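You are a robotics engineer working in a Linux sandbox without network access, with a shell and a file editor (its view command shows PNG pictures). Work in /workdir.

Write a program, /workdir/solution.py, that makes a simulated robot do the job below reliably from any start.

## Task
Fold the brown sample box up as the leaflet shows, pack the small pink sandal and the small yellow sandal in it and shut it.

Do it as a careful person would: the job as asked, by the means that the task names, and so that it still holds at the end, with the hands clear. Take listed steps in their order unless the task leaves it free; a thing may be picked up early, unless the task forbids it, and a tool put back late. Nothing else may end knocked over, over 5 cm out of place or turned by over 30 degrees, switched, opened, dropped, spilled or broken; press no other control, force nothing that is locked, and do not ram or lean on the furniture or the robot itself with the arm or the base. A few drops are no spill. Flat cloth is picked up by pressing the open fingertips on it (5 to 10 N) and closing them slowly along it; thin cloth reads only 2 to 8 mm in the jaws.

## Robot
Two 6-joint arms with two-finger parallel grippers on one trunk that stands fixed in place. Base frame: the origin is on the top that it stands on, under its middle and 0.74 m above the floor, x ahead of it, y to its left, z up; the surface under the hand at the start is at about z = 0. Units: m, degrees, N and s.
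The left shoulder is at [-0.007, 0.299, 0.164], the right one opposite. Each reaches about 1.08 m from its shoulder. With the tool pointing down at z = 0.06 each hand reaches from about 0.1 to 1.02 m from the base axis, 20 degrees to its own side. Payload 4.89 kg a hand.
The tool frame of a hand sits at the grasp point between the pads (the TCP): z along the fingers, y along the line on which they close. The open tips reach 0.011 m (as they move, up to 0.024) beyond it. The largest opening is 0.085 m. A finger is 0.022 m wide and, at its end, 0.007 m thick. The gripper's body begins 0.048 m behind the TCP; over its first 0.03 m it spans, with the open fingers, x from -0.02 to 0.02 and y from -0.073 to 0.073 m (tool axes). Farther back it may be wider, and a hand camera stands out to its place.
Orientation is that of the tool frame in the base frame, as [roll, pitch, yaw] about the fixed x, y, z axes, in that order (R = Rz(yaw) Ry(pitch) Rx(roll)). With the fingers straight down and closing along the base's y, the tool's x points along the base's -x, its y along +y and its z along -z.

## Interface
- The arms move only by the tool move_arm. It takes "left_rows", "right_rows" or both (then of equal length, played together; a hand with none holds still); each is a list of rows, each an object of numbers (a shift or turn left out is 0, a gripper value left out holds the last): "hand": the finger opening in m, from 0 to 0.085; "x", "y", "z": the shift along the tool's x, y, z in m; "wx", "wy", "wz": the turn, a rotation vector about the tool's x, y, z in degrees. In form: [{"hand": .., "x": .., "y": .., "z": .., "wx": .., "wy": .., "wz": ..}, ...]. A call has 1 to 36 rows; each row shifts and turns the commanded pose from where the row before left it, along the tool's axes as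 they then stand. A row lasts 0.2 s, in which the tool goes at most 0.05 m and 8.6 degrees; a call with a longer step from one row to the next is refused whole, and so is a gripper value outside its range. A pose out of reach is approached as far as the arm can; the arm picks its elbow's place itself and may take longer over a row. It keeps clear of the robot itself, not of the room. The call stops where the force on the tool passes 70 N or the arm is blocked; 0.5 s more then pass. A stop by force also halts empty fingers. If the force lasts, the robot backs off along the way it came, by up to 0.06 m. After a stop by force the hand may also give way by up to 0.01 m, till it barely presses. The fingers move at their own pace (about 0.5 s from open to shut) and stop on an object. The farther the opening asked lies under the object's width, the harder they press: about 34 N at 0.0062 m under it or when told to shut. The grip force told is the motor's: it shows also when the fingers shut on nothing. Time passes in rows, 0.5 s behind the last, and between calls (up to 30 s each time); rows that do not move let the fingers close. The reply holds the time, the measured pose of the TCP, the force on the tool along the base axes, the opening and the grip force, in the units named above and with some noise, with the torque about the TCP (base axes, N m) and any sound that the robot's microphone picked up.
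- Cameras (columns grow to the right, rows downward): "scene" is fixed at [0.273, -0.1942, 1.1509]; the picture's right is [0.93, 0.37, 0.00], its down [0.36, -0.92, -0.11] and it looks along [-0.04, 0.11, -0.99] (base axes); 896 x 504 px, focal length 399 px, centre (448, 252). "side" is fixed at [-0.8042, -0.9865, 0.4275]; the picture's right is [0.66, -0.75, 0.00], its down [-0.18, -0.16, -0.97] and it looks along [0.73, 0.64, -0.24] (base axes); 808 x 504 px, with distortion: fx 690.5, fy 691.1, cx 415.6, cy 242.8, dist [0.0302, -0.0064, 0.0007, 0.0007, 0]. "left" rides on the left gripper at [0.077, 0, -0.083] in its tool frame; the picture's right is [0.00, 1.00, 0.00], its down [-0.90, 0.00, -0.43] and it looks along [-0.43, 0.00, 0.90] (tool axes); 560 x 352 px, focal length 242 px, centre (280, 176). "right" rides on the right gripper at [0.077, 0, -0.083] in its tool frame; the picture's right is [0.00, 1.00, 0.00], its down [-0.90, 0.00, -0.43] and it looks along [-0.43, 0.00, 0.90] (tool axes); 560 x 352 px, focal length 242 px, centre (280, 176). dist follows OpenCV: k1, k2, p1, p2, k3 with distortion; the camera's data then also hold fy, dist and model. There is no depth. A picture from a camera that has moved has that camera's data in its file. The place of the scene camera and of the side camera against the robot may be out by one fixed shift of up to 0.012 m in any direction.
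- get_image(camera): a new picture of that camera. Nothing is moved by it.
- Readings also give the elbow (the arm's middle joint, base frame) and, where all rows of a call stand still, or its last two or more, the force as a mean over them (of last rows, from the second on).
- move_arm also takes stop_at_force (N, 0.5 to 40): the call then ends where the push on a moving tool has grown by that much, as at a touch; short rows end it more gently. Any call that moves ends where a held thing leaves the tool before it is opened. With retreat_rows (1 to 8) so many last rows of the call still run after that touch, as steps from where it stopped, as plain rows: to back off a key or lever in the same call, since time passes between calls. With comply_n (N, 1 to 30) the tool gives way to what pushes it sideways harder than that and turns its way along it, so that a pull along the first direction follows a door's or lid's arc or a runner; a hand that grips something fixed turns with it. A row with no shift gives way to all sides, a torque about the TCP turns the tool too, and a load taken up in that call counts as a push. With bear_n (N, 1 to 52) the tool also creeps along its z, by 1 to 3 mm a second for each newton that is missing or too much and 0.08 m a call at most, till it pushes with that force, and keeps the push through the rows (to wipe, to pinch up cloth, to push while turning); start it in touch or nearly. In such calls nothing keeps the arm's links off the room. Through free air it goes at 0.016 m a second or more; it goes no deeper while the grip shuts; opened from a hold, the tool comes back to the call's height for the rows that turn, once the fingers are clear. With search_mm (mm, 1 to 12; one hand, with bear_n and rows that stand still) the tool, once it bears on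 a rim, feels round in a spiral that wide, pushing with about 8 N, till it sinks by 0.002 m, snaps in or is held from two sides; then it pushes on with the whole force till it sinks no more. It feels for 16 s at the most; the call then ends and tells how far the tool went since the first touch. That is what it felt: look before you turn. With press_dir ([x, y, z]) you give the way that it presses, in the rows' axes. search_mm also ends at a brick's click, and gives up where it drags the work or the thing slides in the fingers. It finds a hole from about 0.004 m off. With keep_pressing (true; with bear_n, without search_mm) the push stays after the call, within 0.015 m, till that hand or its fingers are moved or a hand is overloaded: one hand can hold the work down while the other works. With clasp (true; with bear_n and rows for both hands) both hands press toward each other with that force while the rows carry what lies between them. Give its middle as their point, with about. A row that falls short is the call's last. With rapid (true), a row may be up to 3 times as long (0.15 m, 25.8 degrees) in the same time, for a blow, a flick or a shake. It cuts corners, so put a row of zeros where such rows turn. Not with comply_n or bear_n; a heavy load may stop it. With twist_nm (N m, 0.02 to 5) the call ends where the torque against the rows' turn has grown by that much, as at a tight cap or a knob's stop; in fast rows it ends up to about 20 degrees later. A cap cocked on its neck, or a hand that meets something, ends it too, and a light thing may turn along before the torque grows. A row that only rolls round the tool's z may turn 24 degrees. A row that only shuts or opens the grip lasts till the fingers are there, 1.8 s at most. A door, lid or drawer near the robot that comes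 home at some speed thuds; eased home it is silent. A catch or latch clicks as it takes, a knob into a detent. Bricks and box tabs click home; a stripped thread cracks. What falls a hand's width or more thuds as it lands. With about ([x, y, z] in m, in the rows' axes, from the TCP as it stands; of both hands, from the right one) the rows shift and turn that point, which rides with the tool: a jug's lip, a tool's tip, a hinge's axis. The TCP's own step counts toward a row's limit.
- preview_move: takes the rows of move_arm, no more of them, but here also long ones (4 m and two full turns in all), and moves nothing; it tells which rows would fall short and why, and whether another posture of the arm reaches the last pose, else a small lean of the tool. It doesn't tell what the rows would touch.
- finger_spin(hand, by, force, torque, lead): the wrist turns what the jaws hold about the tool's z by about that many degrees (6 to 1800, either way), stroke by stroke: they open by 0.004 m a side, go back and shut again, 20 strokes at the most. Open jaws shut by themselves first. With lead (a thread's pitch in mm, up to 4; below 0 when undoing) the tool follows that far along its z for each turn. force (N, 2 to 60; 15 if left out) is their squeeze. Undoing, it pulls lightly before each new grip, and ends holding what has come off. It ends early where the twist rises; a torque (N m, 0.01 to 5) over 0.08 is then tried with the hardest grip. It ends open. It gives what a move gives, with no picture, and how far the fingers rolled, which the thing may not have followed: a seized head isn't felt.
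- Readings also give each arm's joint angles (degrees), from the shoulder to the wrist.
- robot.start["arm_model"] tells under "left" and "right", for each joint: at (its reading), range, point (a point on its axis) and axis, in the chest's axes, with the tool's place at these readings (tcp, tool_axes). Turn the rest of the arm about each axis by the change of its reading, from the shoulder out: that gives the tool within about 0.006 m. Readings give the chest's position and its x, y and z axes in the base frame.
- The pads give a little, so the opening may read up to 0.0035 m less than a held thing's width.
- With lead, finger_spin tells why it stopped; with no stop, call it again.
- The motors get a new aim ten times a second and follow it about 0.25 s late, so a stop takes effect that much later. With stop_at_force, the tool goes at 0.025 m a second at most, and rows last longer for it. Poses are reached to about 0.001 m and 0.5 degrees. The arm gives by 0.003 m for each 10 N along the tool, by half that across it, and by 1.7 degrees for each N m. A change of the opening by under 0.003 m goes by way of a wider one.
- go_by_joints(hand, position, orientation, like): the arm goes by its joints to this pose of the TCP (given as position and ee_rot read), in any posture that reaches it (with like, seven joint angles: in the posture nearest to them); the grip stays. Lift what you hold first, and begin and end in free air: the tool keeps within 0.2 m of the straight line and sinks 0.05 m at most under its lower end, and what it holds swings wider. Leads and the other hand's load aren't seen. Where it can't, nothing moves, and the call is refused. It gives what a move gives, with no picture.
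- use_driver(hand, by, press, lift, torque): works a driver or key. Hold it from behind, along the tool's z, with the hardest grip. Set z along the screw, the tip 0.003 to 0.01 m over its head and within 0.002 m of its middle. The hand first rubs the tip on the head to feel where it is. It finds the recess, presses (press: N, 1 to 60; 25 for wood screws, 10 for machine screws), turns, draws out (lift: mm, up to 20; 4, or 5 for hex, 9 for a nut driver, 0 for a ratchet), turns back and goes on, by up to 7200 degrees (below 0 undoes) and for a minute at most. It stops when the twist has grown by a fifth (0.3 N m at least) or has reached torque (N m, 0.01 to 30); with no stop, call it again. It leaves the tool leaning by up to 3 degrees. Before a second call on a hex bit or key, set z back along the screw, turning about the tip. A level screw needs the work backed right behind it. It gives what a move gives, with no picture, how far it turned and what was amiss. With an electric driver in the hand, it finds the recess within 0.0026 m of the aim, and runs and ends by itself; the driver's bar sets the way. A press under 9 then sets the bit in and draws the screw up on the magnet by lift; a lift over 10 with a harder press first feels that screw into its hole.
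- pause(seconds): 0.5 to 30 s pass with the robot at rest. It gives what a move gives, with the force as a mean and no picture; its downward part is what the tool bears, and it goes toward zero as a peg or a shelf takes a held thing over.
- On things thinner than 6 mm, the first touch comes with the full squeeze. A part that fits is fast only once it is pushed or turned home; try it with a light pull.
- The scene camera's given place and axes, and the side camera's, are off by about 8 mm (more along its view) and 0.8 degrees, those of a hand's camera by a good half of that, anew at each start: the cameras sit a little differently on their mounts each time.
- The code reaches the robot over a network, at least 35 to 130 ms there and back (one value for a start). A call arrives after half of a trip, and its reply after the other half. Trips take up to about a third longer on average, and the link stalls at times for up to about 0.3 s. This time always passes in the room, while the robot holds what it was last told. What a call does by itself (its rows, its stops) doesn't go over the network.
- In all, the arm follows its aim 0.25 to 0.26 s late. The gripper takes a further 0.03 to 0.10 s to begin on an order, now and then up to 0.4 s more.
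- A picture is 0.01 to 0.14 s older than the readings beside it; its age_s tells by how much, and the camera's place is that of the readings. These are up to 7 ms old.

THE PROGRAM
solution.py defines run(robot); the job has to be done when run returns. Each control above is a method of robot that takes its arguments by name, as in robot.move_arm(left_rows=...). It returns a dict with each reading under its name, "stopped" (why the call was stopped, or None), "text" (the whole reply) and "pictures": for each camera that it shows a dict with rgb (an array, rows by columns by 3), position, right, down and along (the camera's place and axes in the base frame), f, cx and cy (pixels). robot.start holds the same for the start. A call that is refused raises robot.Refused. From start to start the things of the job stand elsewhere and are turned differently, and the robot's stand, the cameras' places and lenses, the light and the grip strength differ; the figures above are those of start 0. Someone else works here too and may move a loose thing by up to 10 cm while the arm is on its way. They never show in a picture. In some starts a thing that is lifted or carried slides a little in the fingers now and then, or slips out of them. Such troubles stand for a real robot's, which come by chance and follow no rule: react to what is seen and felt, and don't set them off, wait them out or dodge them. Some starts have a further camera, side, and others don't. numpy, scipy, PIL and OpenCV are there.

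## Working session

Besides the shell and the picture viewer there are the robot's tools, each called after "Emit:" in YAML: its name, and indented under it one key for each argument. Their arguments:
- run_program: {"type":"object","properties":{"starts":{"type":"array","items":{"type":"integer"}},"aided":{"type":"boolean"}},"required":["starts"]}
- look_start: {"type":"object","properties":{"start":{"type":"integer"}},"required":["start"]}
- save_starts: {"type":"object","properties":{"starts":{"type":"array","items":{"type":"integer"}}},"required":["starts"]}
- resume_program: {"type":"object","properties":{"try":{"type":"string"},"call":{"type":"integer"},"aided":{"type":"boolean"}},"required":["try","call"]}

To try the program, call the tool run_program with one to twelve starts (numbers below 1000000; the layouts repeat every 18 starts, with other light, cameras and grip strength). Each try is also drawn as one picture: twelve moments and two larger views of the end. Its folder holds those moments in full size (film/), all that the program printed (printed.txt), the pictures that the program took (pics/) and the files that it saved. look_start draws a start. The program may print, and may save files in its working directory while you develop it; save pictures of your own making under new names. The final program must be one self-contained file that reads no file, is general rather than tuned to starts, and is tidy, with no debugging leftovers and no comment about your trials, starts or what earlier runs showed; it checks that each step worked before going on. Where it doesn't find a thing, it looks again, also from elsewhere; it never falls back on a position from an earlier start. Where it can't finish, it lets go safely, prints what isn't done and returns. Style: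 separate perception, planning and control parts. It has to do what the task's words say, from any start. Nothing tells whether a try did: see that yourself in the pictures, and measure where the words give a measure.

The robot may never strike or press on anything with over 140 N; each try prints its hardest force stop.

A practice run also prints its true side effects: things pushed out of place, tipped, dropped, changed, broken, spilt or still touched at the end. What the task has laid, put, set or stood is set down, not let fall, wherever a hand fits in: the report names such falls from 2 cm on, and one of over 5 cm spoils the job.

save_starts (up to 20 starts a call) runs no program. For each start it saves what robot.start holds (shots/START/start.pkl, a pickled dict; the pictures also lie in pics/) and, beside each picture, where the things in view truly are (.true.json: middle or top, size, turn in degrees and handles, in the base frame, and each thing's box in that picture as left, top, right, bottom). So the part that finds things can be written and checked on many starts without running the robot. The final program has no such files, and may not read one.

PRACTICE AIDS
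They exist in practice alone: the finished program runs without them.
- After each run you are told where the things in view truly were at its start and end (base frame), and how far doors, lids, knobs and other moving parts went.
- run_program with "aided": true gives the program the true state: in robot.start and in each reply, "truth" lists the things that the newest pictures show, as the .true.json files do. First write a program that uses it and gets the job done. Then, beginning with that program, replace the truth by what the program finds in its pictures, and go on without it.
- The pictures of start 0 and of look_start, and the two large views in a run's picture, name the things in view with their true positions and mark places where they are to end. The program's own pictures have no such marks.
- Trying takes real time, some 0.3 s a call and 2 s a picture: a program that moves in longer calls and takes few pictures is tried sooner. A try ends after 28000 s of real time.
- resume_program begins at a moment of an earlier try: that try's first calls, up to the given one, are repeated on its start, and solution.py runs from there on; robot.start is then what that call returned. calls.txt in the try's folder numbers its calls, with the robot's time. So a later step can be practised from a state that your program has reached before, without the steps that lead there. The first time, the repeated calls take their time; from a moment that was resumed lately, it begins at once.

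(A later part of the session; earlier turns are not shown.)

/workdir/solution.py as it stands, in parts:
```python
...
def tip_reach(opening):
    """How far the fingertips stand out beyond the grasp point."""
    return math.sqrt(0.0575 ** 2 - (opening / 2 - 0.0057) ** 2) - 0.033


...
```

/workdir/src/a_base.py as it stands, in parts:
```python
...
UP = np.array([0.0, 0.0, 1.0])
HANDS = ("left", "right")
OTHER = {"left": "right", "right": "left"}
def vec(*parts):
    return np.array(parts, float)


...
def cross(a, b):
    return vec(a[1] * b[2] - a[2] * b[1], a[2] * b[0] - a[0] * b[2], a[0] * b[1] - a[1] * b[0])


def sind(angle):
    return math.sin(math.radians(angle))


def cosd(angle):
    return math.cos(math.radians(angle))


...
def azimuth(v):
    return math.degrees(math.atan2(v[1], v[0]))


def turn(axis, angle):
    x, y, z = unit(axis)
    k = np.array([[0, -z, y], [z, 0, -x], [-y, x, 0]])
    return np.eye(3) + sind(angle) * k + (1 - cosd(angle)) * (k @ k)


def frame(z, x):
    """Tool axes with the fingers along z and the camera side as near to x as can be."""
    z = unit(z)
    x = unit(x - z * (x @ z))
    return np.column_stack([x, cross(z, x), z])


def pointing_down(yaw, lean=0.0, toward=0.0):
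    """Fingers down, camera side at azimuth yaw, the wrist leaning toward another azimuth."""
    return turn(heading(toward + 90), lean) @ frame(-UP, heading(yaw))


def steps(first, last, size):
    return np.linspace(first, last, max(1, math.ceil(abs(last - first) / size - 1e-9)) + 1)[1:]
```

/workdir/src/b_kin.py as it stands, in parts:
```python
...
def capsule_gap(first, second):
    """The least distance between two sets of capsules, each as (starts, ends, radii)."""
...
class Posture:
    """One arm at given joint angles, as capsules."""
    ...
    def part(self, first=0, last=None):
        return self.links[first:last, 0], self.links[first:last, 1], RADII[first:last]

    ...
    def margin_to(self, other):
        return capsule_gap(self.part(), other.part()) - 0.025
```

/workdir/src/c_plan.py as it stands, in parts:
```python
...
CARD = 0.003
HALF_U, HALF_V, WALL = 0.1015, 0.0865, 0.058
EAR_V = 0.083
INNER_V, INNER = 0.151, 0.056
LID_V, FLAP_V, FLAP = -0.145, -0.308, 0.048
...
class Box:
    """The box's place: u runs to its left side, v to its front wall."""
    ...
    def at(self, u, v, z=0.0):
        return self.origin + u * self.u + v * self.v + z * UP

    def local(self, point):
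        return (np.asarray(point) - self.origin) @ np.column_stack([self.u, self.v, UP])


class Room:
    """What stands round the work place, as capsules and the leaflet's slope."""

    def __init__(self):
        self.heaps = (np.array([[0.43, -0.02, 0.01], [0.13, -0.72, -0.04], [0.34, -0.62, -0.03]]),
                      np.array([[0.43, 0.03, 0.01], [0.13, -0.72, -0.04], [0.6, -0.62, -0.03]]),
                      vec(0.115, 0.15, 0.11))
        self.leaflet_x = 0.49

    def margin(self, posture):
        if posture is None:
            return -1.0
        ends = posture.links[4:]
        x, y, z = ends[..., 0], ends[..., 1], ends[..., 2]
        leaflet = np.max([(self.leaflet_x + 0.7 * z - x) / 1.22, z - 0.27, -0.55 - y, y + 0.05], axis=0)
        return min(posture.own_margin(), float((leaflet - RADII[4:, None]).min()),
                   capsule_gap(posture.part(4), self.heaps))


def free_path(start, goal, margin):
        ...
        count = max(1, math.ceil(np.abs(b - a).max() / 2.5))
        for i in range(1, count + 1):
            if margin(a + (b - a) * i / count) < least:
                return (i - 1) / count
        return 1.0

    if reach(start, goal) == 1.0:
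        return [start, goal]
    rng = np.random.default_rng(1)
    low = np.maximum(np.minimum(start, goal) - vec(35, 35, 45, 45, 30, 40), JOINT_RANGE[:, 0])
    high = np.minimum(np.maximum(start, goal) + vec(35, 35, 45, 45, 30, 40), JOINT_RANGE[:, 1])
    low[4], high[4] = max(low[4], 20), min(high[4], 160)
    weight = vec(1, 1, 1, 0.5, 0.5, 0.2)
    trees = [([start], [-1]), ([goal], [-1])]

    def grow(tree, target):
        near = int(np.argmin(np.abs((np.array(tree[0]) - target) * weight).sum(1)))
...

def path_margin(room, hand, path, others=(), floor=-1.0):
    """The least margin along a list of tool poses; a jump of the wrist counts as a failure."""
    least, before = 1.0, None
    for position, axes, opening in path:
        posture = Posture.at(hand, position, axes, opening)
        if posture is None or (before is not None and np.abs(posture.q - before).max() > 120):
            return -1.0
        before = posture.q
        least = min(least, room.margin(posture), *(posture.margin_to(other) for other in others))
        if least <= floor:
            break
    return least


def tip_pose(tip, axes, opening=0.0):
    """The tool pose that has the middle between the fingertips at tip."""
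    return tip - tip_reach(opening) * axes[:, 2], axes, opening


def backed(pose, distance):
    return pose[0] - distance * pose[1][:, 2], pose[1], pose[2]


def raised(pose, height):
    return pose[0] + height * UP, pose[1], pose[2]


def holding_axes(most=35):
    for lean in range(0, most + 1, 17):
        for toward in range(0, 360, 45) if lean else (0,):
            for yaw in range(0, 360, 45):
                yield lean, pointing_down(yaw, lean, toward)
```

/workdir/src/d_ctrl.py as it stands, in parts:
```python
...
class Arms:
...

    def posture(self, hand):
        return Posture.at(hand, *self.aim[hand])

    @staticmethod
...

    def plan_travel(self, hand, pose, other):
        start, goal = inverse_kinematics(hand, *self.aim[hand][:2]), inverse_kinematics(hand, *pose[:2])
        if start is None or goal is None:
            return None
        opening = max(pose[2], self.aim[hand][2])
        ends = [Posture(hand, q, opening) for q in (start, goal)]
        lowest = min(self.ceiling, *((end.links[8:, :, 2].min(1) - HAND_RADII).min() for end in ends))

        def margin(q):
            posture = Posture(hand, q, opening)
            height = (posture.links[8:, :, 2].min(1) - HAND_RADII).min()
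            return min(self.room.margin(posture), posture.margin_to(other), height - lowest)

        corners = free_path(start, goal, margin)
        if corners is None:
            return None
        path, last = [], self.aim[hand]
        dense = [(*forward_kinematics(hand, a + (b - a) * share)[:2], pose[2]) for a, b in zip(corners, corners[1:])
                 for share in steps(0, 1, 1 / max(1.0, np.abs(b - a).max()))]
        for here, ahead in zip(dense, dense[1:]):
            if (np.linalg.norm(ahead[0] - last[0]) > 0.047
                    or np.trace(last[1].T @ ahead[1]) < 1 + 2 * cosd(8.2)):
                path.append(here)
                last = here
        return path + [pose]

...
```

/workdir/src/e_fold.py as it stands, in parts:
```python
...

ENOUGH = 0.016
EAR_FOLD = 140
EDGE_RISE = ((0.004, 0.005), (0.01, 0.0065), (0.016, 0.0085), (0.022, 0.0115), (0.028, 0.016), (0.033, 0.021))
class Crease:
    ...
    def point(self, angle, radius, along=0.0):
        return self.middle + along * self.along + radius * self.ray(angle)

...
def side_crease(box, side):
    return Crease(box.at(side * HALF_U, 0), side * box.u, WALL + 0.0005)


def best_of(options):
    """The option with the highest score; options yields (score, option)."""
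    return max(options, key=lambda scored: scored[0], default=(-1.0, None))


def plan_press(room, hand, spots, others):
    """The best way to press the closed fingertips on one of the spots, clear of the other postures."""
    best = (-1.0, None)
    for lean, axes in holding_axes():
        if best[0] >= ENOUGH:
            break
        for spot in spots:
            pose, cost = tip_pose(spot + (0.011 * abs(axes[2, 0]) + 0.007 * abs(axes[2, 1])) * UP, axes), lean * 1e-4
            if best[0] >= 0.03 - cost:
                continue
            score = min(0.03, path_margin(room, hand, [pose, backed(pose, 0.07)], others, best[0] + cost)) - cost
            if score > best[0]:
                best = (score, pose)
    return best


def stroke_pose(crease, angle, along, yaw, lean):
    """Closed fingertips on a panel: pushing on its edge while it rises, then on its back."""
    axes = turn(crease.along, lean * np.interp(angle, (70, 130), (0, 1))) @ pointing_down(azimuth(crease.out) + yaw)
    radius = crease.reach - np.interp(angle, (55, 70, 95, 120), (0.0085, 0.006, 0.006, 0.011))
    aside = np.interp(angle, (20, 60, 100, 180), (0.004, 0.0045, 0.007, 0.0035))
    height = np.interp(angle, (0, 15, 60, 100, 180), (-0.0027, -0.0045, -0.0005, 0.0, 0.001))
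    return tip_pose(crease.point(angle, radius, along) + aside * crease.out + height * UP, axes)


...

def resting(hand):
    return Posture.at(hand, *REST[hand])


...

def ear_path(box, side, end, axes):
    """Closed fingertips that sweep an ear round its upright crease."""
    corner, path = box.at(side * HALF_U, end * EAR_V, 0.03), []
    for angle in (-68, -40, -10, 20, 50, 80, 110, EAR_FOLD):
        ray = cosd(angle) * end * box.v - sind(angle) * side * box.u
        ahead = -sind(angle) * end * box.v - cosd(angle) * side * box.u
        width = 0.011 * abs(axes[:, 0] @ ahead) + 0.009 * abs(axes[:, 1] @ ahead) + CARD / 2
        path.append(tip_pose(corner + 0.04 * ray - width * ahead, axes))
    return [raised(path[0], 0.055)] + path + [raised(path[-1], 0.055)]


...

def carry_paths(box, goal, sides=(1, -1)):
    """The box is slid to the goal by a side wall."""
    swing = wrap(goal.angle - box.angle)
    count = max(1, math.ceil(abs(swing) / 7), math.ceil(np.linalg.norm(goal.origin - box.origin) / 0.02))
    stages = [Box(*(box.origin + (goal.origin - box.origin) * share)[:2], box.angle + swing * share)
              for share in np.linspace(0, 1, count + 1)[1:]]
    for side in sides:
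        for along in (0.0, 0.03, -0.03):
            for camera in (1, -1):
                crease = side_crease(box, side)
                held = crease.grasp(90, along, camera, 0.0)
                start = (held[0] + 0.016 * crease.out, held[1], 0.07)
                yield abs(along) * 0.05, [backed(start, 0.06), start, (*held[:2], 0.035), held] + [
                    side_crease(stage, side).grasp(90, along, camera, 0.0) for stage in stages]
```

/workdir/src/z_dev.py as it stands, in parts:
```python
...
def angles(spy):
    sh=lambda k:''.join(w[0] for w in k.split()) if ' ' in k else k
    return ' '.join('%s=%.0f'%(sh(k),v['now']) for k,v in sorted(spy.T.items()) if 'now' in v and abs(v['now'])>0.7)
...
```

```bash
cd /workdir; cp -r src old/src_ctx4; python3 - <<'P'
import re
p='src/c_plan.py'; s=open(p).read()
s=s.replace("EAR_V = 0.083\n","EAR_V, EAR = 0.083, 0.06\n")
s=s.replace('''class Room:
    """What stands round the work place, as capsules and the leaflet's slope."""
''','''def standing_parts(box, folded):
    """The box's raised panels as capsules."""
    lines = []
    for side in (1, -1):
        if ("side", side) in folded:
            lines.append((side * HALF_U, -EAR_V, side * HALF_U, EAR_V))
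            for end in (1, -1):
                angle = 82 if ("ear", side, end) in folded else -41
                lines.append((side * HALF_U, end * EAR_V,
                              side * (HALF_U - EAR * sind(angle)), end * (EAR_V + EAR * cosd(angle))))
    if "front" in folded:
        lines.append((-HALF_U, EAR_V, HALF_U, EAR_V))
    ends = np.array([(box.at(*line[:2], z), box.at(*line[2:], z)) for line in lines for z in (0.02, 0.04, 0.056)])
    return (ends[:, 0], ends[:, 1], np.full(len(ends), CARD / 2)) if lines else None


class Room:
    """What stands round the work place, as capsules and the leaflet's slope."""
''')
s=s.replace('''        self.leaflet_x = 0.49
''','''        self.leaflet_x = 0.49
        self.walls = None

    def wall_margin(self, posture):
        return 1.0 if self.walls is None else capsule_gap(posture.part(4), self.walls)
''')
s=s.replace('''def path_margin(room, hand, path, others=(), floor=-1.0):''','''def path_margin(room, hand, path, others=(), floor=-1.0, walls=False):''')
s=s.replace('''*(posture.margin_to(other) for other in others))
''','''*(posture.margin_to(other) for other in others),
                    room.wall_margin(posture) if walls else 1.0)
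''')
open(p,'w').write(s)

p='src/e_fold.py'; s=open(p).read()
s=s.replace("EAR_FOLD = 140","SIDE_FOLD, EAR_FOLD = 174, 160")
s=s.replace("others, best[0] + cost)) - cost","others, best[0] + cost, True)) - cost")
a=s.index("def stroke_pose"); b=s.index("def resting")
s=s[:a]+'''class Stroke:
    """Closed fingertips on a flat panel: they push on its edge while it rises, then on its back."""

    def __init__(self, crease, along, yaw, lean):
        self.crease, self.along, self.lean = crease, along, lean
        self.axes = pointing_down(azimuth(crease.out) + yaw)
        self.start = tip_pose(crease.point(0, crease.reach + 0.012, along) - CARD / 2 * UP, self.axes)

    def pose(self, angle):
        crease = self.crease
        axes = turn(crease.along, self.lean * np.interp(angle, (70, 130), (0, 1))) @ self.axes
        along = np.interp(angle, (60, 140), (self.along, np.clip(self.along, -0.055, 0.055)))
        radius = crease.reach - np.interp(angle, (55, 70, 95, 120), (0.0085, 0.006, 0.006, 0.011))
        aside = np.interp(angle, (20, 60, 100, 180), (0.004, 0.0045, 0.007, 0.0035))
        height = np.interp(angle, (0, 15, 60, 100, 180), (-0.0027, -0.0045, -0.0005, 0.0, 0.001))
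        return tip_pose(crease.point(angle, radius, along) + aside * crease.out + height * UP, axes)

    def arc(self, first, last, size):
        return [self.pose(angle) for angle in steps(first, last, size)]


def plan_pair(room, options):
    """The best of the options (cost, path, spots, detail): one hand pins a spot, the other follows the path."""
    best = (-1.0, None)
    for cost, path, spots, detail in options:
        for hand in HANDS:
            if best[0] >= ENOUGH:
                return best
            floor = max(best[0], -0.01)
            own = min(0.03, path_margin(room, hand, path, floor=floor + cost)) - cost
            if own > floor:
                score, hold = plan_press(room, OTHER[hand], spots, [Posture.at(hand, *pose) for pose in path])
                if min(own, score) > best[0]:
                    best = (min(own, score), (hand, hold, detail))
    return best


def side_strokes(box, side, last):
    crease = side_crease(box, side)
    for lean in (0, 25):
        for along in (0.0, -0.04, 0.04, -0.07, 0.07):
            spots = [crease.point(0, -depth, along) + CARD / 2 * UP for depth in (0.12, 0.15, 0.18)]
            for yaw in (90, -90):
                stroke = Stroke(crease, along, yaw, lean)
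                yield lean * 2e-4, [raised(stroke.start, 0.09), stroke.start] + stroke.arc(45, last, 45), spots, stroke


'''+s[b:]
a=s.index("def ear_path"); b=s.index("def carry_paths")
s=s[:a]+'''def ear_sweeps(box, side, end):
    """Closed fingertips that sweep an ear round its upright crease."""
    corner = box.at(side * HALF_U, end * EAR_V, 0.03)
    spots = [box.at(u, v, CARD) for u, v in ((0, 0.185), (0.07, 0.185), (-0.07, 0.185), (0.08, -0.18), (0.08, -0.28))]
    for lean, axes in holding_axes(17):
        path = []
        for angle in (-68, -40, -10, 20, 50, 80, 110, 135, EAR_FOLD):
            ray = cosd(angle) * end * box.v - sind(angle) * side * box.u
            ahead = -sind(angle) * end * box.v - cosd(angle) * side * box.u
            width = 0.011 * abs(axes[:, 0] @ ahead) + 0.009 * abs(axes[:, 1] @ ahead) + CARD / 2
            path.append(tip_pose(corner + 0.04 * ray - width * ahead, axes))
        yield lean * 2e-4, path[::2], spots, path


'''+s[b:]
open(p,'w').write(s)
P
cat > tools/env.py <<'P'
import glob,json,time
exec(''.join(open(f).read() for f in sorted(glob.glob('/workdir/src/[a-i]_*.py'))))
def start_truth(s):
    T={}
    for f in glob.glob(f'/workdir/shots/{s}/pics/*.true.json'):
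        for o in json.load(open(f))['things']: T[o['name']]=o
    return T
def start_box(s):
    b=start_truth(s)['brown sample box']; return Box(*b['centre'][:2],b['yaw']+180)
def pmap(f,xs):
    from multiprocessing import Pool
    with Pool(2) as p: return p.map(f,xs,1)
P
cat > tools/s10.py <<'P'
exec(open('/workdir/tools/env.py').read())
def job(s):
    room=Room(); B=start_box(s); o=[]
    for last in (174,130):
        t=time.time(); m,r=plan_pair(room,side_strokes(B,1,last))
        o.append('%5.0f %s t%.1f'%(m*1000,r and (r[0],r[2].along,r[2].lean,(B.local(r[1][0])*1000).round()),time.time()-t))
    return s,o
for r in pmap(job,range(18)): print(r)
P
python3 tools/s10.py
```

```text
(0, ["   18 ('left', 0.07, 0, array([-92.,  70.,  30.])) t3.5", "   18 ('right', 0.0, 0, array([-48.,  14.,  27.])) t0.5"])
(1, ["   19 ('left', 0.04, 0, array([-92.,  38.,  30.])) t1.4", "   19 ('left', 0.04, 0, array([-92.,  38.,  30.])) t1.9"])
(2, ["    7 ('left', -0.07, 0, array([-47., -83.,  30.])) t1.9", "    8 ('right', -0.07, 25, array([-20., -57.,  29.])) t1.8"])
(3, ["   18 ('left', 0.07, 0, array([-91.,  65.,  30.])) t2.7", "   20 ('right', 0.04, 0, array([-81.,  47.,  30.])) t1.6"])
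(4, ["   17 ('left', 0.07, 0, array([-84.,  74.,  28.])) t2.3", "   21 ('right', 0.04, 0, array([-80.,  53.,  30.])) t2.0"])
(5, ["   17 ('left', 0.0, 0, array([-90.,   7.,  30.])) t0.2", "   21 ('left', 0.0, 0, array([-90.,   7.,  30.])) t0.2"])
(6, ["   25 ('left', -0.04, 0, array([-78., -54.,  27.])) t0.9", "   19 ('left', 0.0, 0, array([-48., -14.,  30.])) t0.2"])
(7, ["   23 ('left', 0.0, 25, array([-77.,   7.,  29.])) t2.4", "   17 ('right', 0.0, 0, array([-76.,  13.,  29.])) t0.5"])
(8, ["   19 ('left', 0.04, 0, array([-92.,  40.,  30.])) t1.3", "   19 ('left', 0.04, 0, array([-92.,  40.,  30.])) t1.9"])
(9, ["   17 ('left', 0.04, 0, array([-80.,  47.,  30.])) t1.3", "   17 ('left', 0.04, 0, array([-80.,  47.,  29.])) t1.7"])
(10, ["   20 ('left', 0.0, 0, array([-92.,   0.,  30.])) t0.3", "   20 ('left', 0.0, 0, array([-92.,   0.,  30.])) t0.2"])
(11, ["   19 ('left', 0.0, 0, array([-85.,  12.,  29.])) t0.2", "   18 ('left', 0.0, 0, array([-85.,  12.,  27.])) t0.2"])
(12, ["   17 ('left', -0.04, 0, array([-83., -35.,  29.])) t1.4", "   17 ('left', 0.0, 0, array([-83.,   5.,  28.])) t0.1"])
(13, ["   16 ('left', 0.0, 0, array([-83.,   5.,  30.])) t0.2", "   16 ('left', 0.0, 0, array([-83.,   5.,  30.])) t0.2"])
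(14, ["   21 ('left', 0.0, 25, array([-85.,  12.,  30.])) t1.9", "   21 ('left', 0.0, 25, array([-85.,  12.,  30.])) t3.4"])
(15, ["   25 ('left', 0.0, 25, array([-88.,  10.,  30.])) t3.6", "   16 ('left', 0.04, 0, array([-83.,  45.,  28.])) t1.7"])
(16, ["   19 ('left', 0.0, 25, array([-84.,   4.,  30.])) t4.3", "   20 ('left', 0.0, 0, array([-92.,  -3.,  30.])) t0.2"])
(17, ["   22 ('left', 0.04, 0, array([-88.,  49.,  30.])) t2.2", "   22 ('left', 0.04, 0, array([-88.,  49.,  30.])) t2.3"])
```

```bash
cd /workdir; cat > tools/s11.py <<'P'
exec(open('/workdir/tools/env.py').read())
import sys
f=lambda b:'%3.0f%s'%(b[0]*1000,b[1][0][0]) if b[1] else '  - '
def job(a):
    B=Box(*a); room=Room(); o=[]
    room.walls=standing_parts(B,{('side',1)})
    sh=min(np.linalg.norm(B.at(*p)[:2]-(0.43,-0.019)) for p in ((.141,.128),(.1,.207),(.1,.083)))-0.125
    t=time.time()
    for e in (1,-1): o.append(f(plan_pair(room,ear_sweeps(B,1,e))))
    o.append('R'); o.append(f(plan_pair(room,side_strokes(B,-1,174))))
    room.walls=standing_parts(B,{('side',1),('side',-1),('ear',1,1),('ear',1,-1)})
    for e in (1,-1): o.append(f(plan_pair(room,ear_sweeps(B,-1,e))))
    return a,'shirt%.0f'%(sh*1000),' '.join(o),'%.0fs'%(time.time()-t)
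for r in pmap(job,eval(sys.argv[1])): print(*r)
P
time python3 tools/s11.py "[(0.225,-0.135,12),(0.21,-0.135,12),(0.2,-0.14,20),(0.21,-0.15,25),(0.22,-0.16,20),(0.2,-0.12,10),(0.19,-0.1,10),(0.175,-0.19,-8),(0.16,-0.2,-10),(0.17,-0.2,0),(0.18,-0.21,-10),(0.15,-0.18,-5)]"
```

```text
(0.225, -0.135, 12) shirt-24   -   20l R  15r  17l   7r 53s
(0.21, -0.135, 12) shirt-10   -   20l R  16r  14l   4r 52s
(0.2, -0.14, 20) shirt24   0l  19l R  11r  16r  -6r 54s
(0.21, -0.15, 25) shirt28   2l  28l R   5r  28r  -9l 60s
(0.22, -0.16, 20) shirt-1   -   28l R  10r  17l -17l 57s
(0.2, -0.12, 10) shirt-1   -   16l R  19r  -4r  13r 51s
(0.19, -0.1, 10) shirt17   -   18l R  16r   -   17r 13s
(0.175, -0.19, -8) shirt-8  10l  27r R  21r  15r  -5l 69s
(0.16, -0.2, -10) shirt10  22l  19r R  20r  17l  -5l 62s
(0.17, -0.2, 0) shirt5  16l  27r R  19r  23r -21l 60s
(0.18, -0.21, -10) shirt-9  17l  24r R  14r  17r -14l 60s
(0.15, -0.18, -5) shirt11  17l  22r R  17r  -0l   6l 56s
real	5m51.640s
user	10m46.227s
sys	0m0.735s
```

```bash
cd /workdir; cat > src/b_kin.py <<'P'
# ----------------------------------------------------------------------------------------------
# Planning: arm kinematics and clearances
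# ----------------------------------------------------------------------------------------------

MIRROR = {"right": vec(1, 1, 1), "left": vec(1, -1, 1)}
SHOULDER = vec(0.06, -0.42, 0.164)
JOINT_RANGE = np.array([[-170, 170], [-95, 112], [2, 164], [-66, 273], [-170, 170], [-175, 175]], float)
UPPER_ARM, FOREARM, WRIST_OFFSET, WRIST_LINK, TOOL_LENGTH = 0.425, 0.392, 0.134, 0.1, 0.242
RADII = vec(0.082, 0.06, 0.05, 0.055, 0.038, 0.04, 0.04, 0.04,
            0.042, 0.024, *[0.011, 0.011, 0.018, 0.018, 0.014, 0.014], *[0.006] * 4)
FOREARM_LINK, HAND_LINK, PAD_LINK = 4, 8, 16
POLE = (np.array([[(0, 0, 0), (0, 0, 0.04)], [(0.03, 0, 0.085), (-0.1, 0, 0.085)], [(-0.01, 0, 0.09), (-0.16, 0, 1.0)]]),
        vec(0.05, 0.035, 0.02))


def tip_reach(opening):
    """How far the fingertips stand out beyond the grasp point."""
    return np.sqrt(0.0575 ** 2 - (opening / 2 - 0.0057) ** 2) - 0.033


def dots(a, b):
    return (a * b).sum(-1)


def level(angles):
    return np.stack([np.cos(angles), np.sin(angles), 0 * angles], -1)


def inverse_kinematics(hand, positions, axes):
    """The joint angles for each of the tool poses; not a number where a pose is out of reach."""
    m = MIRROR[hand]
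    z, x = axes[..., 2] * m, axes[..., 0] * m
    wrist = positions * m - TOOL_LENGTH * z - SHOULDER
    with np.errstate(invalid="ignore"):
        pan = np.arctan2(wrist[..., 1], wrist[..., 0]) - np.arcsin(WRIST_OFFSET / np.hypot(wrist[..., 0], wrist[..., 1]))
        ahead, aside = level(pan), level(pan + np.pi / 2)
        link = np.cross(z, aside)
        size = np.sqrt(dots(link, link))
        link /= np.where(size < 0.2, np.nan, size)[..., None]
        root = wrist - WRIST_LINK * link
        r, h = dots(root, ahead), root[..., 2]
        elbow = np.arccos((r * r + h * h - UPPER_ARM ** 2 - FOREARM ** 2) / (2 * UPPER_ARM * FOREARM))
        lift = np.arctan2(r, h) - np.arctan2(FOREARM * np.sin(elbow), UPPER_ARM + FOREARM * np.cos(elbow))
        q = np.degrees(np.stack([pan, lift, elbow, lift + elbow - np.arctan2(-link[..., 2], dots(link, ahead)),
                                 np.arccos(dots(z, aside)), np.arctan2(dots(np.cross(x, link), z), -dots(link, x))], -1))
        q[..., 3] = (q[..., 3] + 66) % 360 - 66
    return q


def forward_kinematics(hand, q):
    """The tool's place and axes, and the two ends of each arm link, for each set of joint angles."""
    m, q = MIRROR[hand], np.radians(q)
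    ahead, aside = level(q[..., 0]), level(q[..., 0] + np.pi / 2)
    lift, elbow, bend, tilt, roll = (q[..., i, None] for i in range(1, 6))
    upper = np.sin(lift) * ahead + np.cos(lift) * UP
    fore = np.sin(lift + elbow) * ahead + np.cos(lift + elbow) * UP
    link = np.cos(lift + elbow - bend) * ahead - np.sin(lift + elbow - bend) * UP
    z = np.cos(tilt) * aside + np.sin(tilt) * np.cross(aside, link)
    x = -np.cos(roll) * link - np.sin(roll) * np.cross(z, link)
    shoulder = SHOULDER + 0 * aside
    hub = shoulder + 0.138 * aside
    joint = shoulder + 0.007 * aside + UPPER_ARM * upper
    first = joint + FOREARM * fore
    second = first + (WRIST_OFFSET - 0.007) * aside
    wrist = second + WRIST_LINK * link
    links = np.array([(shoulder - 0.16 * UP, shoulder - 0.01 * UP), (hub - 0.1 * aside, hub + 0.02 * aside),
                      (hub, hub + 0.4 * upper), (joint + 0.02 * aside, joint + 0.14 * aside),
                      (joint + 0.01 * fore, first), (first - 0.02 * aside, first + 0.12 * aside),
                      (second - 0.01 * link, second + 0.11 * link), (wrist - 0.02 * z, wrist + 0.06 * z)])
    return ((wrist + TOOL_LENGTH * z) * m, np.stack([x * m, np.cross(z * m, x * m), z * m], -1),
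            np.moveaxis(links, (0, 1), (-3, -2)) * m)


def hand_links(opening):
    """The gripper's body, camera, knuckles and pads in the tool frame."""
    t, half, o = tip_reach(opening), opening / 2, 0 * opening
    links = [((o, o, o - 0.15), (o, o, o - 0.1)), ((o + 0.08, o - 0.008, o - 0.09), (o + 0.08, o + 0.008, o - 0.09))]
    links += [((o, s * (half + 0.022), t - 0.052), (o, s * (0.052 + opening * 0.12), -0.065 - opening / 4)) for s in (1, -1)]
    links += [((o, s * (half + 0.008), t - 0.05), (o, o + s * 0.013, o - 0.077)) for s in (1, -1)]
    links += [((o, s * (half + 0.012), t - 0.045), (o, s * (half + 0.02), t - 0.052)) for s in (1, -1)]
    links += [((o + x, s * (half + 0.004), t - 0.005), (o + x, s * (half + 0.008), t - 0.04))
              for s in (1, -1) for x in (-0.006, 0.006)]
    return np.moveaxis(np.array(links), (0, 1, 2), (-3, -2, -1))


def capsule_gap(first, second):
    """The least distance between two sets of capsules, each as (pairs of ends, radii)."""
    a, b = first[0][..., 0, :], second[0][..., 0, :]
    u, v = first[0][..., 1, :] - a, second[0][..., 1, :] - b
    bt, vt = b.swapaxes(-1, -2), v.swapaxes(-1, -2)
    uu, uv, vv = dots(u, u)[..., None] + 1e-12, u @ vt, dots(v, v)[..., None, :] + 1e-12
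    uw, vw = dots(u, a)[..., None] - u @ bt, a @ vt - dots(v, b)[..., None, :]
    ww = dots(a, a)[..., None] + dots(b, b)[..., None, :] - 2 * a @ bt
    s = np.clip((uv * vw - vv * uw) / np.maximum(uu * vv - uv * uv, 1e-14), 0, 1)
    t = np.clip((uv * s + vw) / vv, 0, 1)
    s = np.clip((uv * t - uw) / uu, 0, 1)
    apart = np.sqrt(np.abs(ww + s * (s * uu + 2 * uw - 2 * t * uv) + t * (t * vv - 2 * vw)))
    return (apart - first[1][:, None] - second[1]).min((-1, -2))


class Postures:
    """One arm at an array of joint angles, as capsules."""

    def __init__(self, hand, q, openings):
        self.hand, self.reached = hand, ~np.isnan(q).any(-1)
        self.q, self.openings = np.nan_to_num(q), openings + np.zeros(q.shape[:-1])
        self.positions, self.axes, arm = forward_kinematics(hand, self.q)
        gripper = hand_links(self.openings) @ self.axes.swapaxes(-1, -2)[..., None, :, :]
        self.links = np.concatenate([arm, gripper + self.positions[..., None, None, :]], -3)

    @classmethod
    def along(cls, hand, *paths):
        """The postures at the tool poses of paths that are all of one length."""
        positions, axes, openings = (np.array([[pose[i] for pose in path] for path in paths]) for i in range(3))
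        return cls(hand, inverse_kinematics(hand, positions, axes), openings)

    def __getitem__(self, index):
        return Postures(self.hand, self.q[index], self.openings[index])

    def part(self, first=0, last=None):
        return self.links[..., first:last, :, :], RADII[first:last]

    def lowest(self, first, last=None):
        return (self.links[..., first:last, :, 2].min(-1) - RADII[first:last]).min(-1)

    def own_margin(self):
        """What is to spare toward the joint limits, the table, the pole and the arm itself."""
        joints = np.minimum(self.q - JOINT_RANGE[:, 0], JOINT_RANGE[:, 1] - self.q).min(-1)
        beyond = self.part(FOREARM_LINK + 1, PAD_LINK)
        return np.where(self.reached, np.min([
            (joints - 3) * 0.003, self.lowest(FOREARM_LINK, HAND_LINK + 2) - 0.01, capsule_gap(self.part(1), POLE),
            capsule_gap(beyond, self.part(0, 1)) - 0.025, capsule_gap(beyond, self.part(1, 3)) - 0.045,
            capsule_gap(self.part(HAND_LINK, PAD_LINK), self.part(FOREARM_LINK, FOREARM_LINK + 1)) - 0.045], 0), -1.0)

    def margin_to(self, other):
        """What is to spare toward the other arm in all of its postures."""
        ends, radii = other.part(0, PAD_LINK - 4)
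        ends = ends.reshape(-1, 2, 3)
        return capsule_gap(self.part(0, PAD_LINK - 4), (ends, np.resize(radii, len(ends)))) - 0.025
P
python3 - <<'P'
p='/workdir/src/c_plan.py'; s=open(p).read()
s=s.replace("return (ends[:, 0], ends[:, 1], np.full(len(ends), CARD / 2)) if lines else None","return (ends, np.full(len(ends), CARD / 2)) if lines else None")
a=s.index("class Room:"); b=s.index("    rng = np.random")
s=s[:a]+'''class Room:
    """What stands round the work place, as capsules and the leaflet's slope."""

    def __init__(self):
        self.heaps = (np.array([[(0.43, -0.02, 0.01), (0.43, 0.03, 0.01)], [(0.13, -0.72, -0.04), (0.13, -0.72, -0.04)],
                                [(0.34, -0.62, -0.03), (0.6, -0.62, -0.03)]]), vec(0.115, 0.15, 0.11))
        self.leaflet_x = 0.49
        self.walls = None

    def margin(self, postures, walls=False):
        ends, radii = postures.part(FOREARM_LINK)
        x, y, z = np.moveaxis(ends, -1, 0)
        leaflet = np.max([(self.leaflet_x + 0.7 * z - x) / 1.22, z - 0.27, -0.55 - y, y + 0.05], axis=0)
        margins = [postures.own_margin(), (leaflet.min(-1) - radii).min(-1), capsule_gap((ends, radii), self.heaps)]
        if walls and self.walls:
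            margins.append(capsule_gap((ends, radii), self.walls))
        return np.min(margins, 0)

    def path_margins(self, postures, walls=False):
        """The least margin along each path; a jump of the wrist counts as a failure."""
        jumps = (np.abs(np.diff(postures.q, axis=-2)) > 120).any((-1, -2))
        return np.where(jumps, -1.0, self.margin(postures, walls).min(-1))


def free_path(start, goal, margin):
    """Joint angles from start to goal along which margin(q) doesn't get worse than at the ends."""
    least = min(0.0, *margin(np.array([start, goal]))) - 0.002

    def reach(a, b):
        shares = steps(0, 1, 2.5 / max(2.5, np.abs(b - a).max()))
        blocked = margin(a + (b - a) * shares[:, None]) < least
        return np.argmax(blocked) / len(shares) if blocked.any() else 1.0

    if reach(start, goal) == 1.0:
        return [start, goal]
'''+s[b:]
a=s.index("def path_margin(room"); b=s.index("def tip_pose")
s=s[:a]+s[b:]
a=s.index("def holding_axes")
s=s[:a]+'''LEANING = [(lean, pointing_down(yaw, lean, toward)) for lean in (0, 17, 34)
           for toward in (range(0, 360, 45) if lean else (0,)) for yaw in range(0, 360, 45)]
ENOUGH = 0.016


def scores(room, postures, costs, walls=False):
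    return np.minimum(room.path_margins(postures, walls), 0.03) - costs


def pressing_poses(room, hand, spots):
    """The ways to press the closed fingertips on one of the spots: their poses, postures and scores."""
    poses = [tip_pose(spot + (0.011 * abs(axes[2, 0]) + 0.007 * abs(axes[2, 1])) * UP, axes)
             for spot in spots for _, axes in LEANING]
    postures = Postures.along(hand, *[(pose, backed(pose, 0.07)) for pose in poses])
    own = scores(room, postures, np.resize([lean * 1e-4 for lean, _ in LEANING], len(poses)), True)
    kept = np.flatnonzero(own > -0.005)
    return [poses[i] for i in kept], postures[kept, 0], own[kept]


def plan_pair(room, options):
    """The best of the options (cost, path, spots, detail): one hand pins a spot, the other follows the path."""
    options, best, presses = list(options), (-0.005, None), {}
    costs = vec(*[option[0] for option in options])
    postures = {hand: Postures.along(hand, *[option[1] for option in options]) for hand in HANDS}
    ranked = sorted(((own, hand, i) for hand in HANDS for i, own in enumerate(scores(room, postures[hand], costs))),
                    reverse=True)
    for own, hand, i in ranked:
        if own <= best[0] or best[0] >= ENOUGH:
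            break
        _, _, spots, detail = options[i]
        if (hand, id(spots)) not in presses:
            presses[hand, id(spots)] = pressing_poses(room, OTHER[hand], spots)
        poses, holder, margins = presses[hand, id(spots)]
        if poses:
            margins = np.minimum(margins, holder.margin_to(postures[hand][i]))
            if margins.max() > best[0]:
                best = (min(own, margins.max()), (hand, poses[np.argmax(margins)], detail))
    return best


def plan_alone(room, options, other):
    """The best of the options (cost, path) for either hand; other tells where the second hand stands."""
    options, best = list(options), (-0.005, None)
    for hand in HANDS:
        postures = Postures.along(hand, *[path for _, path in options])
        margins = np.minimum(scores(room, postures, vec(*[cost for cost, _ in options])),
                             postures.margin_to(Postures.along(OTHER[hand], [other[OTHER[hand]]])).min(-1))
        if margins.max() > best[0]:
            best = (margins.max(), (hand, options[np.argmax(margins)][1]))
    return best
'''
open(p,'w').write(s)

p='/workdir/src/e_fold.py'; s=open(p).read()
s=s.replace("ENOUGH = 0.016\n","")
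a=s.index("def best_of"); b=s.index("class Stroke"); s=s[:a]+s[b:]
a=s.index("def plan_pair"); b=s.index("def side_strokes"); s=s[:a]+s[b:]
a=s.index("def resting"); b=s.index("def ear_sweeps"); s=s[:a]+s[b:]
s=s.replace('''    for lean in (0, 25):
        for along in (0.0, -0.04, 0.04, -0.07, 0.07):
            spots = [crease.point(0, -depth, along) + CARD / 2 * UP for depth in (0.12, 0.15, 0.18)]
''','''    for along in (0.0, -0.04, 0.04, -0.07, 0.07):
        spots = [crease.point(0, -depth, along) + CARD / 2 * UP for depth in (0.12, 0.15, 0.18)]
        for lean in (0, 25):
''')
s=s.replace('''    for lean, axes in holding_axes(17):
        path = []''','''    for lean, axes in LEANING[:72]:
        path = []''')
open(p,'w').write(s)

p='/workdir/src/d_ctrl.py'; s=open(p).read()
s=s.replace('''    def posture(self, hand):
        return Posture.at(hand, *self.aim[hand])
''','''    def posture(self, hand):
        return Postures.along(hand, [self.aim[hand]])
''')
a=s.index("    def plan_travel"); b=s.index("        for here, ahead in zip(dense")
s=s[:a]+'''    def plan_travel(self, hand, pose, other):
        opening = max(pose[2], self.aim[hand][2])
        ends = Postures.along(hand, [(*end[:2], opening) for end in (self.aim[hand], pose)])
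        lowest = min(self.ceiling, ends.lowest(HAND_LINK).min())

        def margin(q):
            postures = Postures(hand, q, opening)
            return np.min([self.room.margin(postures, True), postures.margin_to(other),
                           postures.lowest(HAND_LINK) - lowest], 0)

        corners = free_path(*ends.q[0], margin) if ends.reached.all() else None
        if corners is None:
            return None
        path, last = [], self.aim[hand]
        joints = np.array([a + (b - a) * share for a, b in zip(corners, corners[1:])
                           for share in steps(0, 1, 1 / max(1.0, np.abs(b - a).max()))])
        dense = [(position, axes, pose[2]) for position, axes in zip(*forward_kinematics(hand, joints)[:2])]
'''+s[b:]
open(p,'w').write(s)
P
sed -i 's/for last in (174,130)/for last in (174,)/' tools/s10.py; time python3 tools/s10.py; time python3 tools/s11.py "[(0.225,-0.135,12),(0.21,-0.135,12),(0.16,-0.2,-10),(0.15,-0.18,-5)]"
```

```text
(0, ["   25 ('right', 0.04, 25, array([-48.,  54.,  27.])) t0.4"])
(1, ["   19 ('left', 0.07, 0, array([-92.,  68.,  29.])) t0.1"])
(2, ["    8 ('right', -0.07, 25, array([-20., -57.,  30.])) t0.1"])
(3, ["   18 ('left', 0.07, 0, array([-91.,  65.,  30.])) t0.1"])
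(4, ["   18 ('left', 0.07, 0, array([-84.,  74.,  28.])) t0.0"])
(5, ["   28 ('right', 0.07, 0, array([-80.,  77.,  30.])) t0.1"])
(6, ["   27 ('left', -0.07, 0, array([-78., -84.,  27.])) t0.2"])
(7, ["   25 ('right', 0.0, 25, array([-46.,  13.,  27.])) t0.3"])
(8, ["   22 ('left', 0.07, 0, array([-86.,  70.,  30.])) t0.0"])
(9, ["   21 ('left', 0.07, 0, array([-90.,  77.,  30.])) t0.0"])
(10, ["   19 ('left', 0.07, 0, array([-92.,  70.,  30.])) t0.0"])
(11, ["   22 ('right', 0.0, 25, array([-45.,  13.,  30.])) t0.2"])
(12, ["   17 ('left', -0.04, 0, array([-83., -35.,  30.])) t0.1"])
(13, ["   27 ('right', 0.0, 0, array([-78.,  14.,  30.])) t0.1"])
(14, ["   25 ('left', 0.07, 25, array([-76.,  77.,  30.])) t0.4"])
(15, ["   25 ('right', 0.07, 25, array([-48.,  77.,  28.])) t0.2"])
(16, ["   19 ('left', 0.04, 0, array([-92.,  37.,  27.])) t0.1"])
(17, ["   22 ('left', 0.04, 0, array([-88.,  49.,  30.])) t0.1"])
(0.225, -0.135, 12) shirt-24   -   30r R  15r  22r   7r 3s
(0.21, -0.135, 12) shirt-10   -   30r R  16r  14l   4r 4s
(0.16, -0.2, -10) shirt10  17l  19r R  17r  18l   3l 3s
(0.15, -0.18, -5) shirt11  25r  24r R  21r  -0l  10l 3s
real	0m2.471s
user	0m2.707s
sys	0m1.022s

real	0m6.806s
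user	0m9.005s
sys	0m3.625s
```

```bash
cd /workdir; cat > tools/s12.py <<'P'
import os; os.environ['OPENBLAS_NUM_THREADS']='1'
exec(open('/workdir/tools/env.py').read())
f=lambda b:'%3.0f%s'%(b[0]*1000,b[1][0][0]) if b[1] else '  - '
def job(a):
    B=Box(*a); room=Room(); o=[]
    d=lambda c,ps:min(np.linalg.norm(B.at(*p)[:2]-c) for p in ps)
    sh=d((0.43,-0.019),((.141,.128),(.1,.207),(.1,.083)))-0.125
    po=d((0,0),[(-.16,v) for v in (0,.03,.06,.09,.124)]+[(-.147,.143),(-.1015,.143),(-.12,.143)])-0.052
    rb=d((0.06,-0.42),[(-.16,-.124),(-.147,-.143),(-.1015,-.143),(-.12,-.143),(-.05,-.143)])-0.095
    if sh<0.002 or po<0.003 or rb<0.002: return
    room.walls=standing_parts(B,{('side',1)})
    R=plan_pair(room,side_strokes(B,-1,174))
    if R[0]<0.008: return
    room.walls=standing_parts(B,{('side',1),('side',-1)})
    for s in (1,-1):
        for e in (1,-1): o.append(plan_pair(room,ear_sweeps(B,s,e)))
    return a,'sh%.0f po%.0f rb%.0f'%(sh*1000,po*1000,rb*1000),'R',f(R),'LF LB RF RB',' '.join(map(f,o)),'min%.0f'%(1000*min(x[0] for x in o))
for r in pmap(job,[(x/1000,y/1000,az) for az in range(-20,35,5) for x in range(140,240,15) for y in range(-220,-70,15)]):
    if r: print(*r)
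P
time python3 tools/s12.py
```

```text
(0.185, -0.145, 20) sh37 po5 rb2 R  16r LF LB RF RB  15l  30r  14l   -  min-5
(0.2, -0.145, 20) sh23 po10 rb9 R  16r LF LB RF RB   0l  30r  20r   -  min-5
(0.215, -0.16, 20) sh4 po29 rb5 R  10r LF LB RF RB   -   30r  30r   -  min-5
(0.215, -0.145, 20) sh8 po15 rb17 R  16r LF LB RF RB   -   30r  27r   -  min-5
(0.185, -0.145, 25) sh53 po15 rb3 R  13r LF LB RF RB  27l  30r  24r   -  min-5
(0.2, -0.145, 25) sh39 po21 rb11 R  11r LF LB RF RB  12l  28l  27r   -  min-5
(0.2, -0.13, 25) sh44 po8 rb24 R  16r LF LB RF RB  12l  18r  17r  -0r min-0
(0.215, -0.145, 25) sh25 po28 rb19 R   9r LF LB RF RB  -3r  26l  30r   2l min-3
(0.215, -0.13, 25) sh30 po14 rb31 R  16r LF LB RF RB  -3r  12r  24r  10l min-3
(0.23, -0.13, 25) sh17 po20 rb39 R  16r LF LB RF RB   -    8r  27r  17l min-5
(0.23, -0.115, 25) sh21 po8 rb52 R  16r LF LB RF RB   -    -   23r  17l min-5
(0.155, -0.13, 30) sh103 po5 rb6 R  15r LF LB RF RB  16r  30r   8r   -  min-5
(0.17, -0.13, 30) sh89 po6 rb12 R  15r LF LB RF RB  17r  21l  14r   -  min-5
(0.185, -0.13, 30) sh75 po10 rb18 R  12r LF LB RF RB  18r  12l  20r  -3r min-3
(0.2, -0.13, 30) sh60 po18 rb26 R  10r LF LB RF RB  24l   5r  27r   6l min5
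(0.2, -0.115, 30) sh62 po5 rb39 R  15r LF LB RF RB  24l   -   15l  13r min-5
(0.215, -0.115, 30) sh47 po13 rb46 R  15r LF LB RF RB   9l   -   21r  18r min-5
(0.23, -0.115, 30) sh32 po20 rb55 R  15r LF LB RF RB   -    -   27r  21r min-5
(0.23, -0.1, 30) sh35 po7 rb67 R  15r LF LB RF RB  -4l   -   21l  19l min-5
real	0m25.655s
user	0m35.042s
sys	0m14.745s
```

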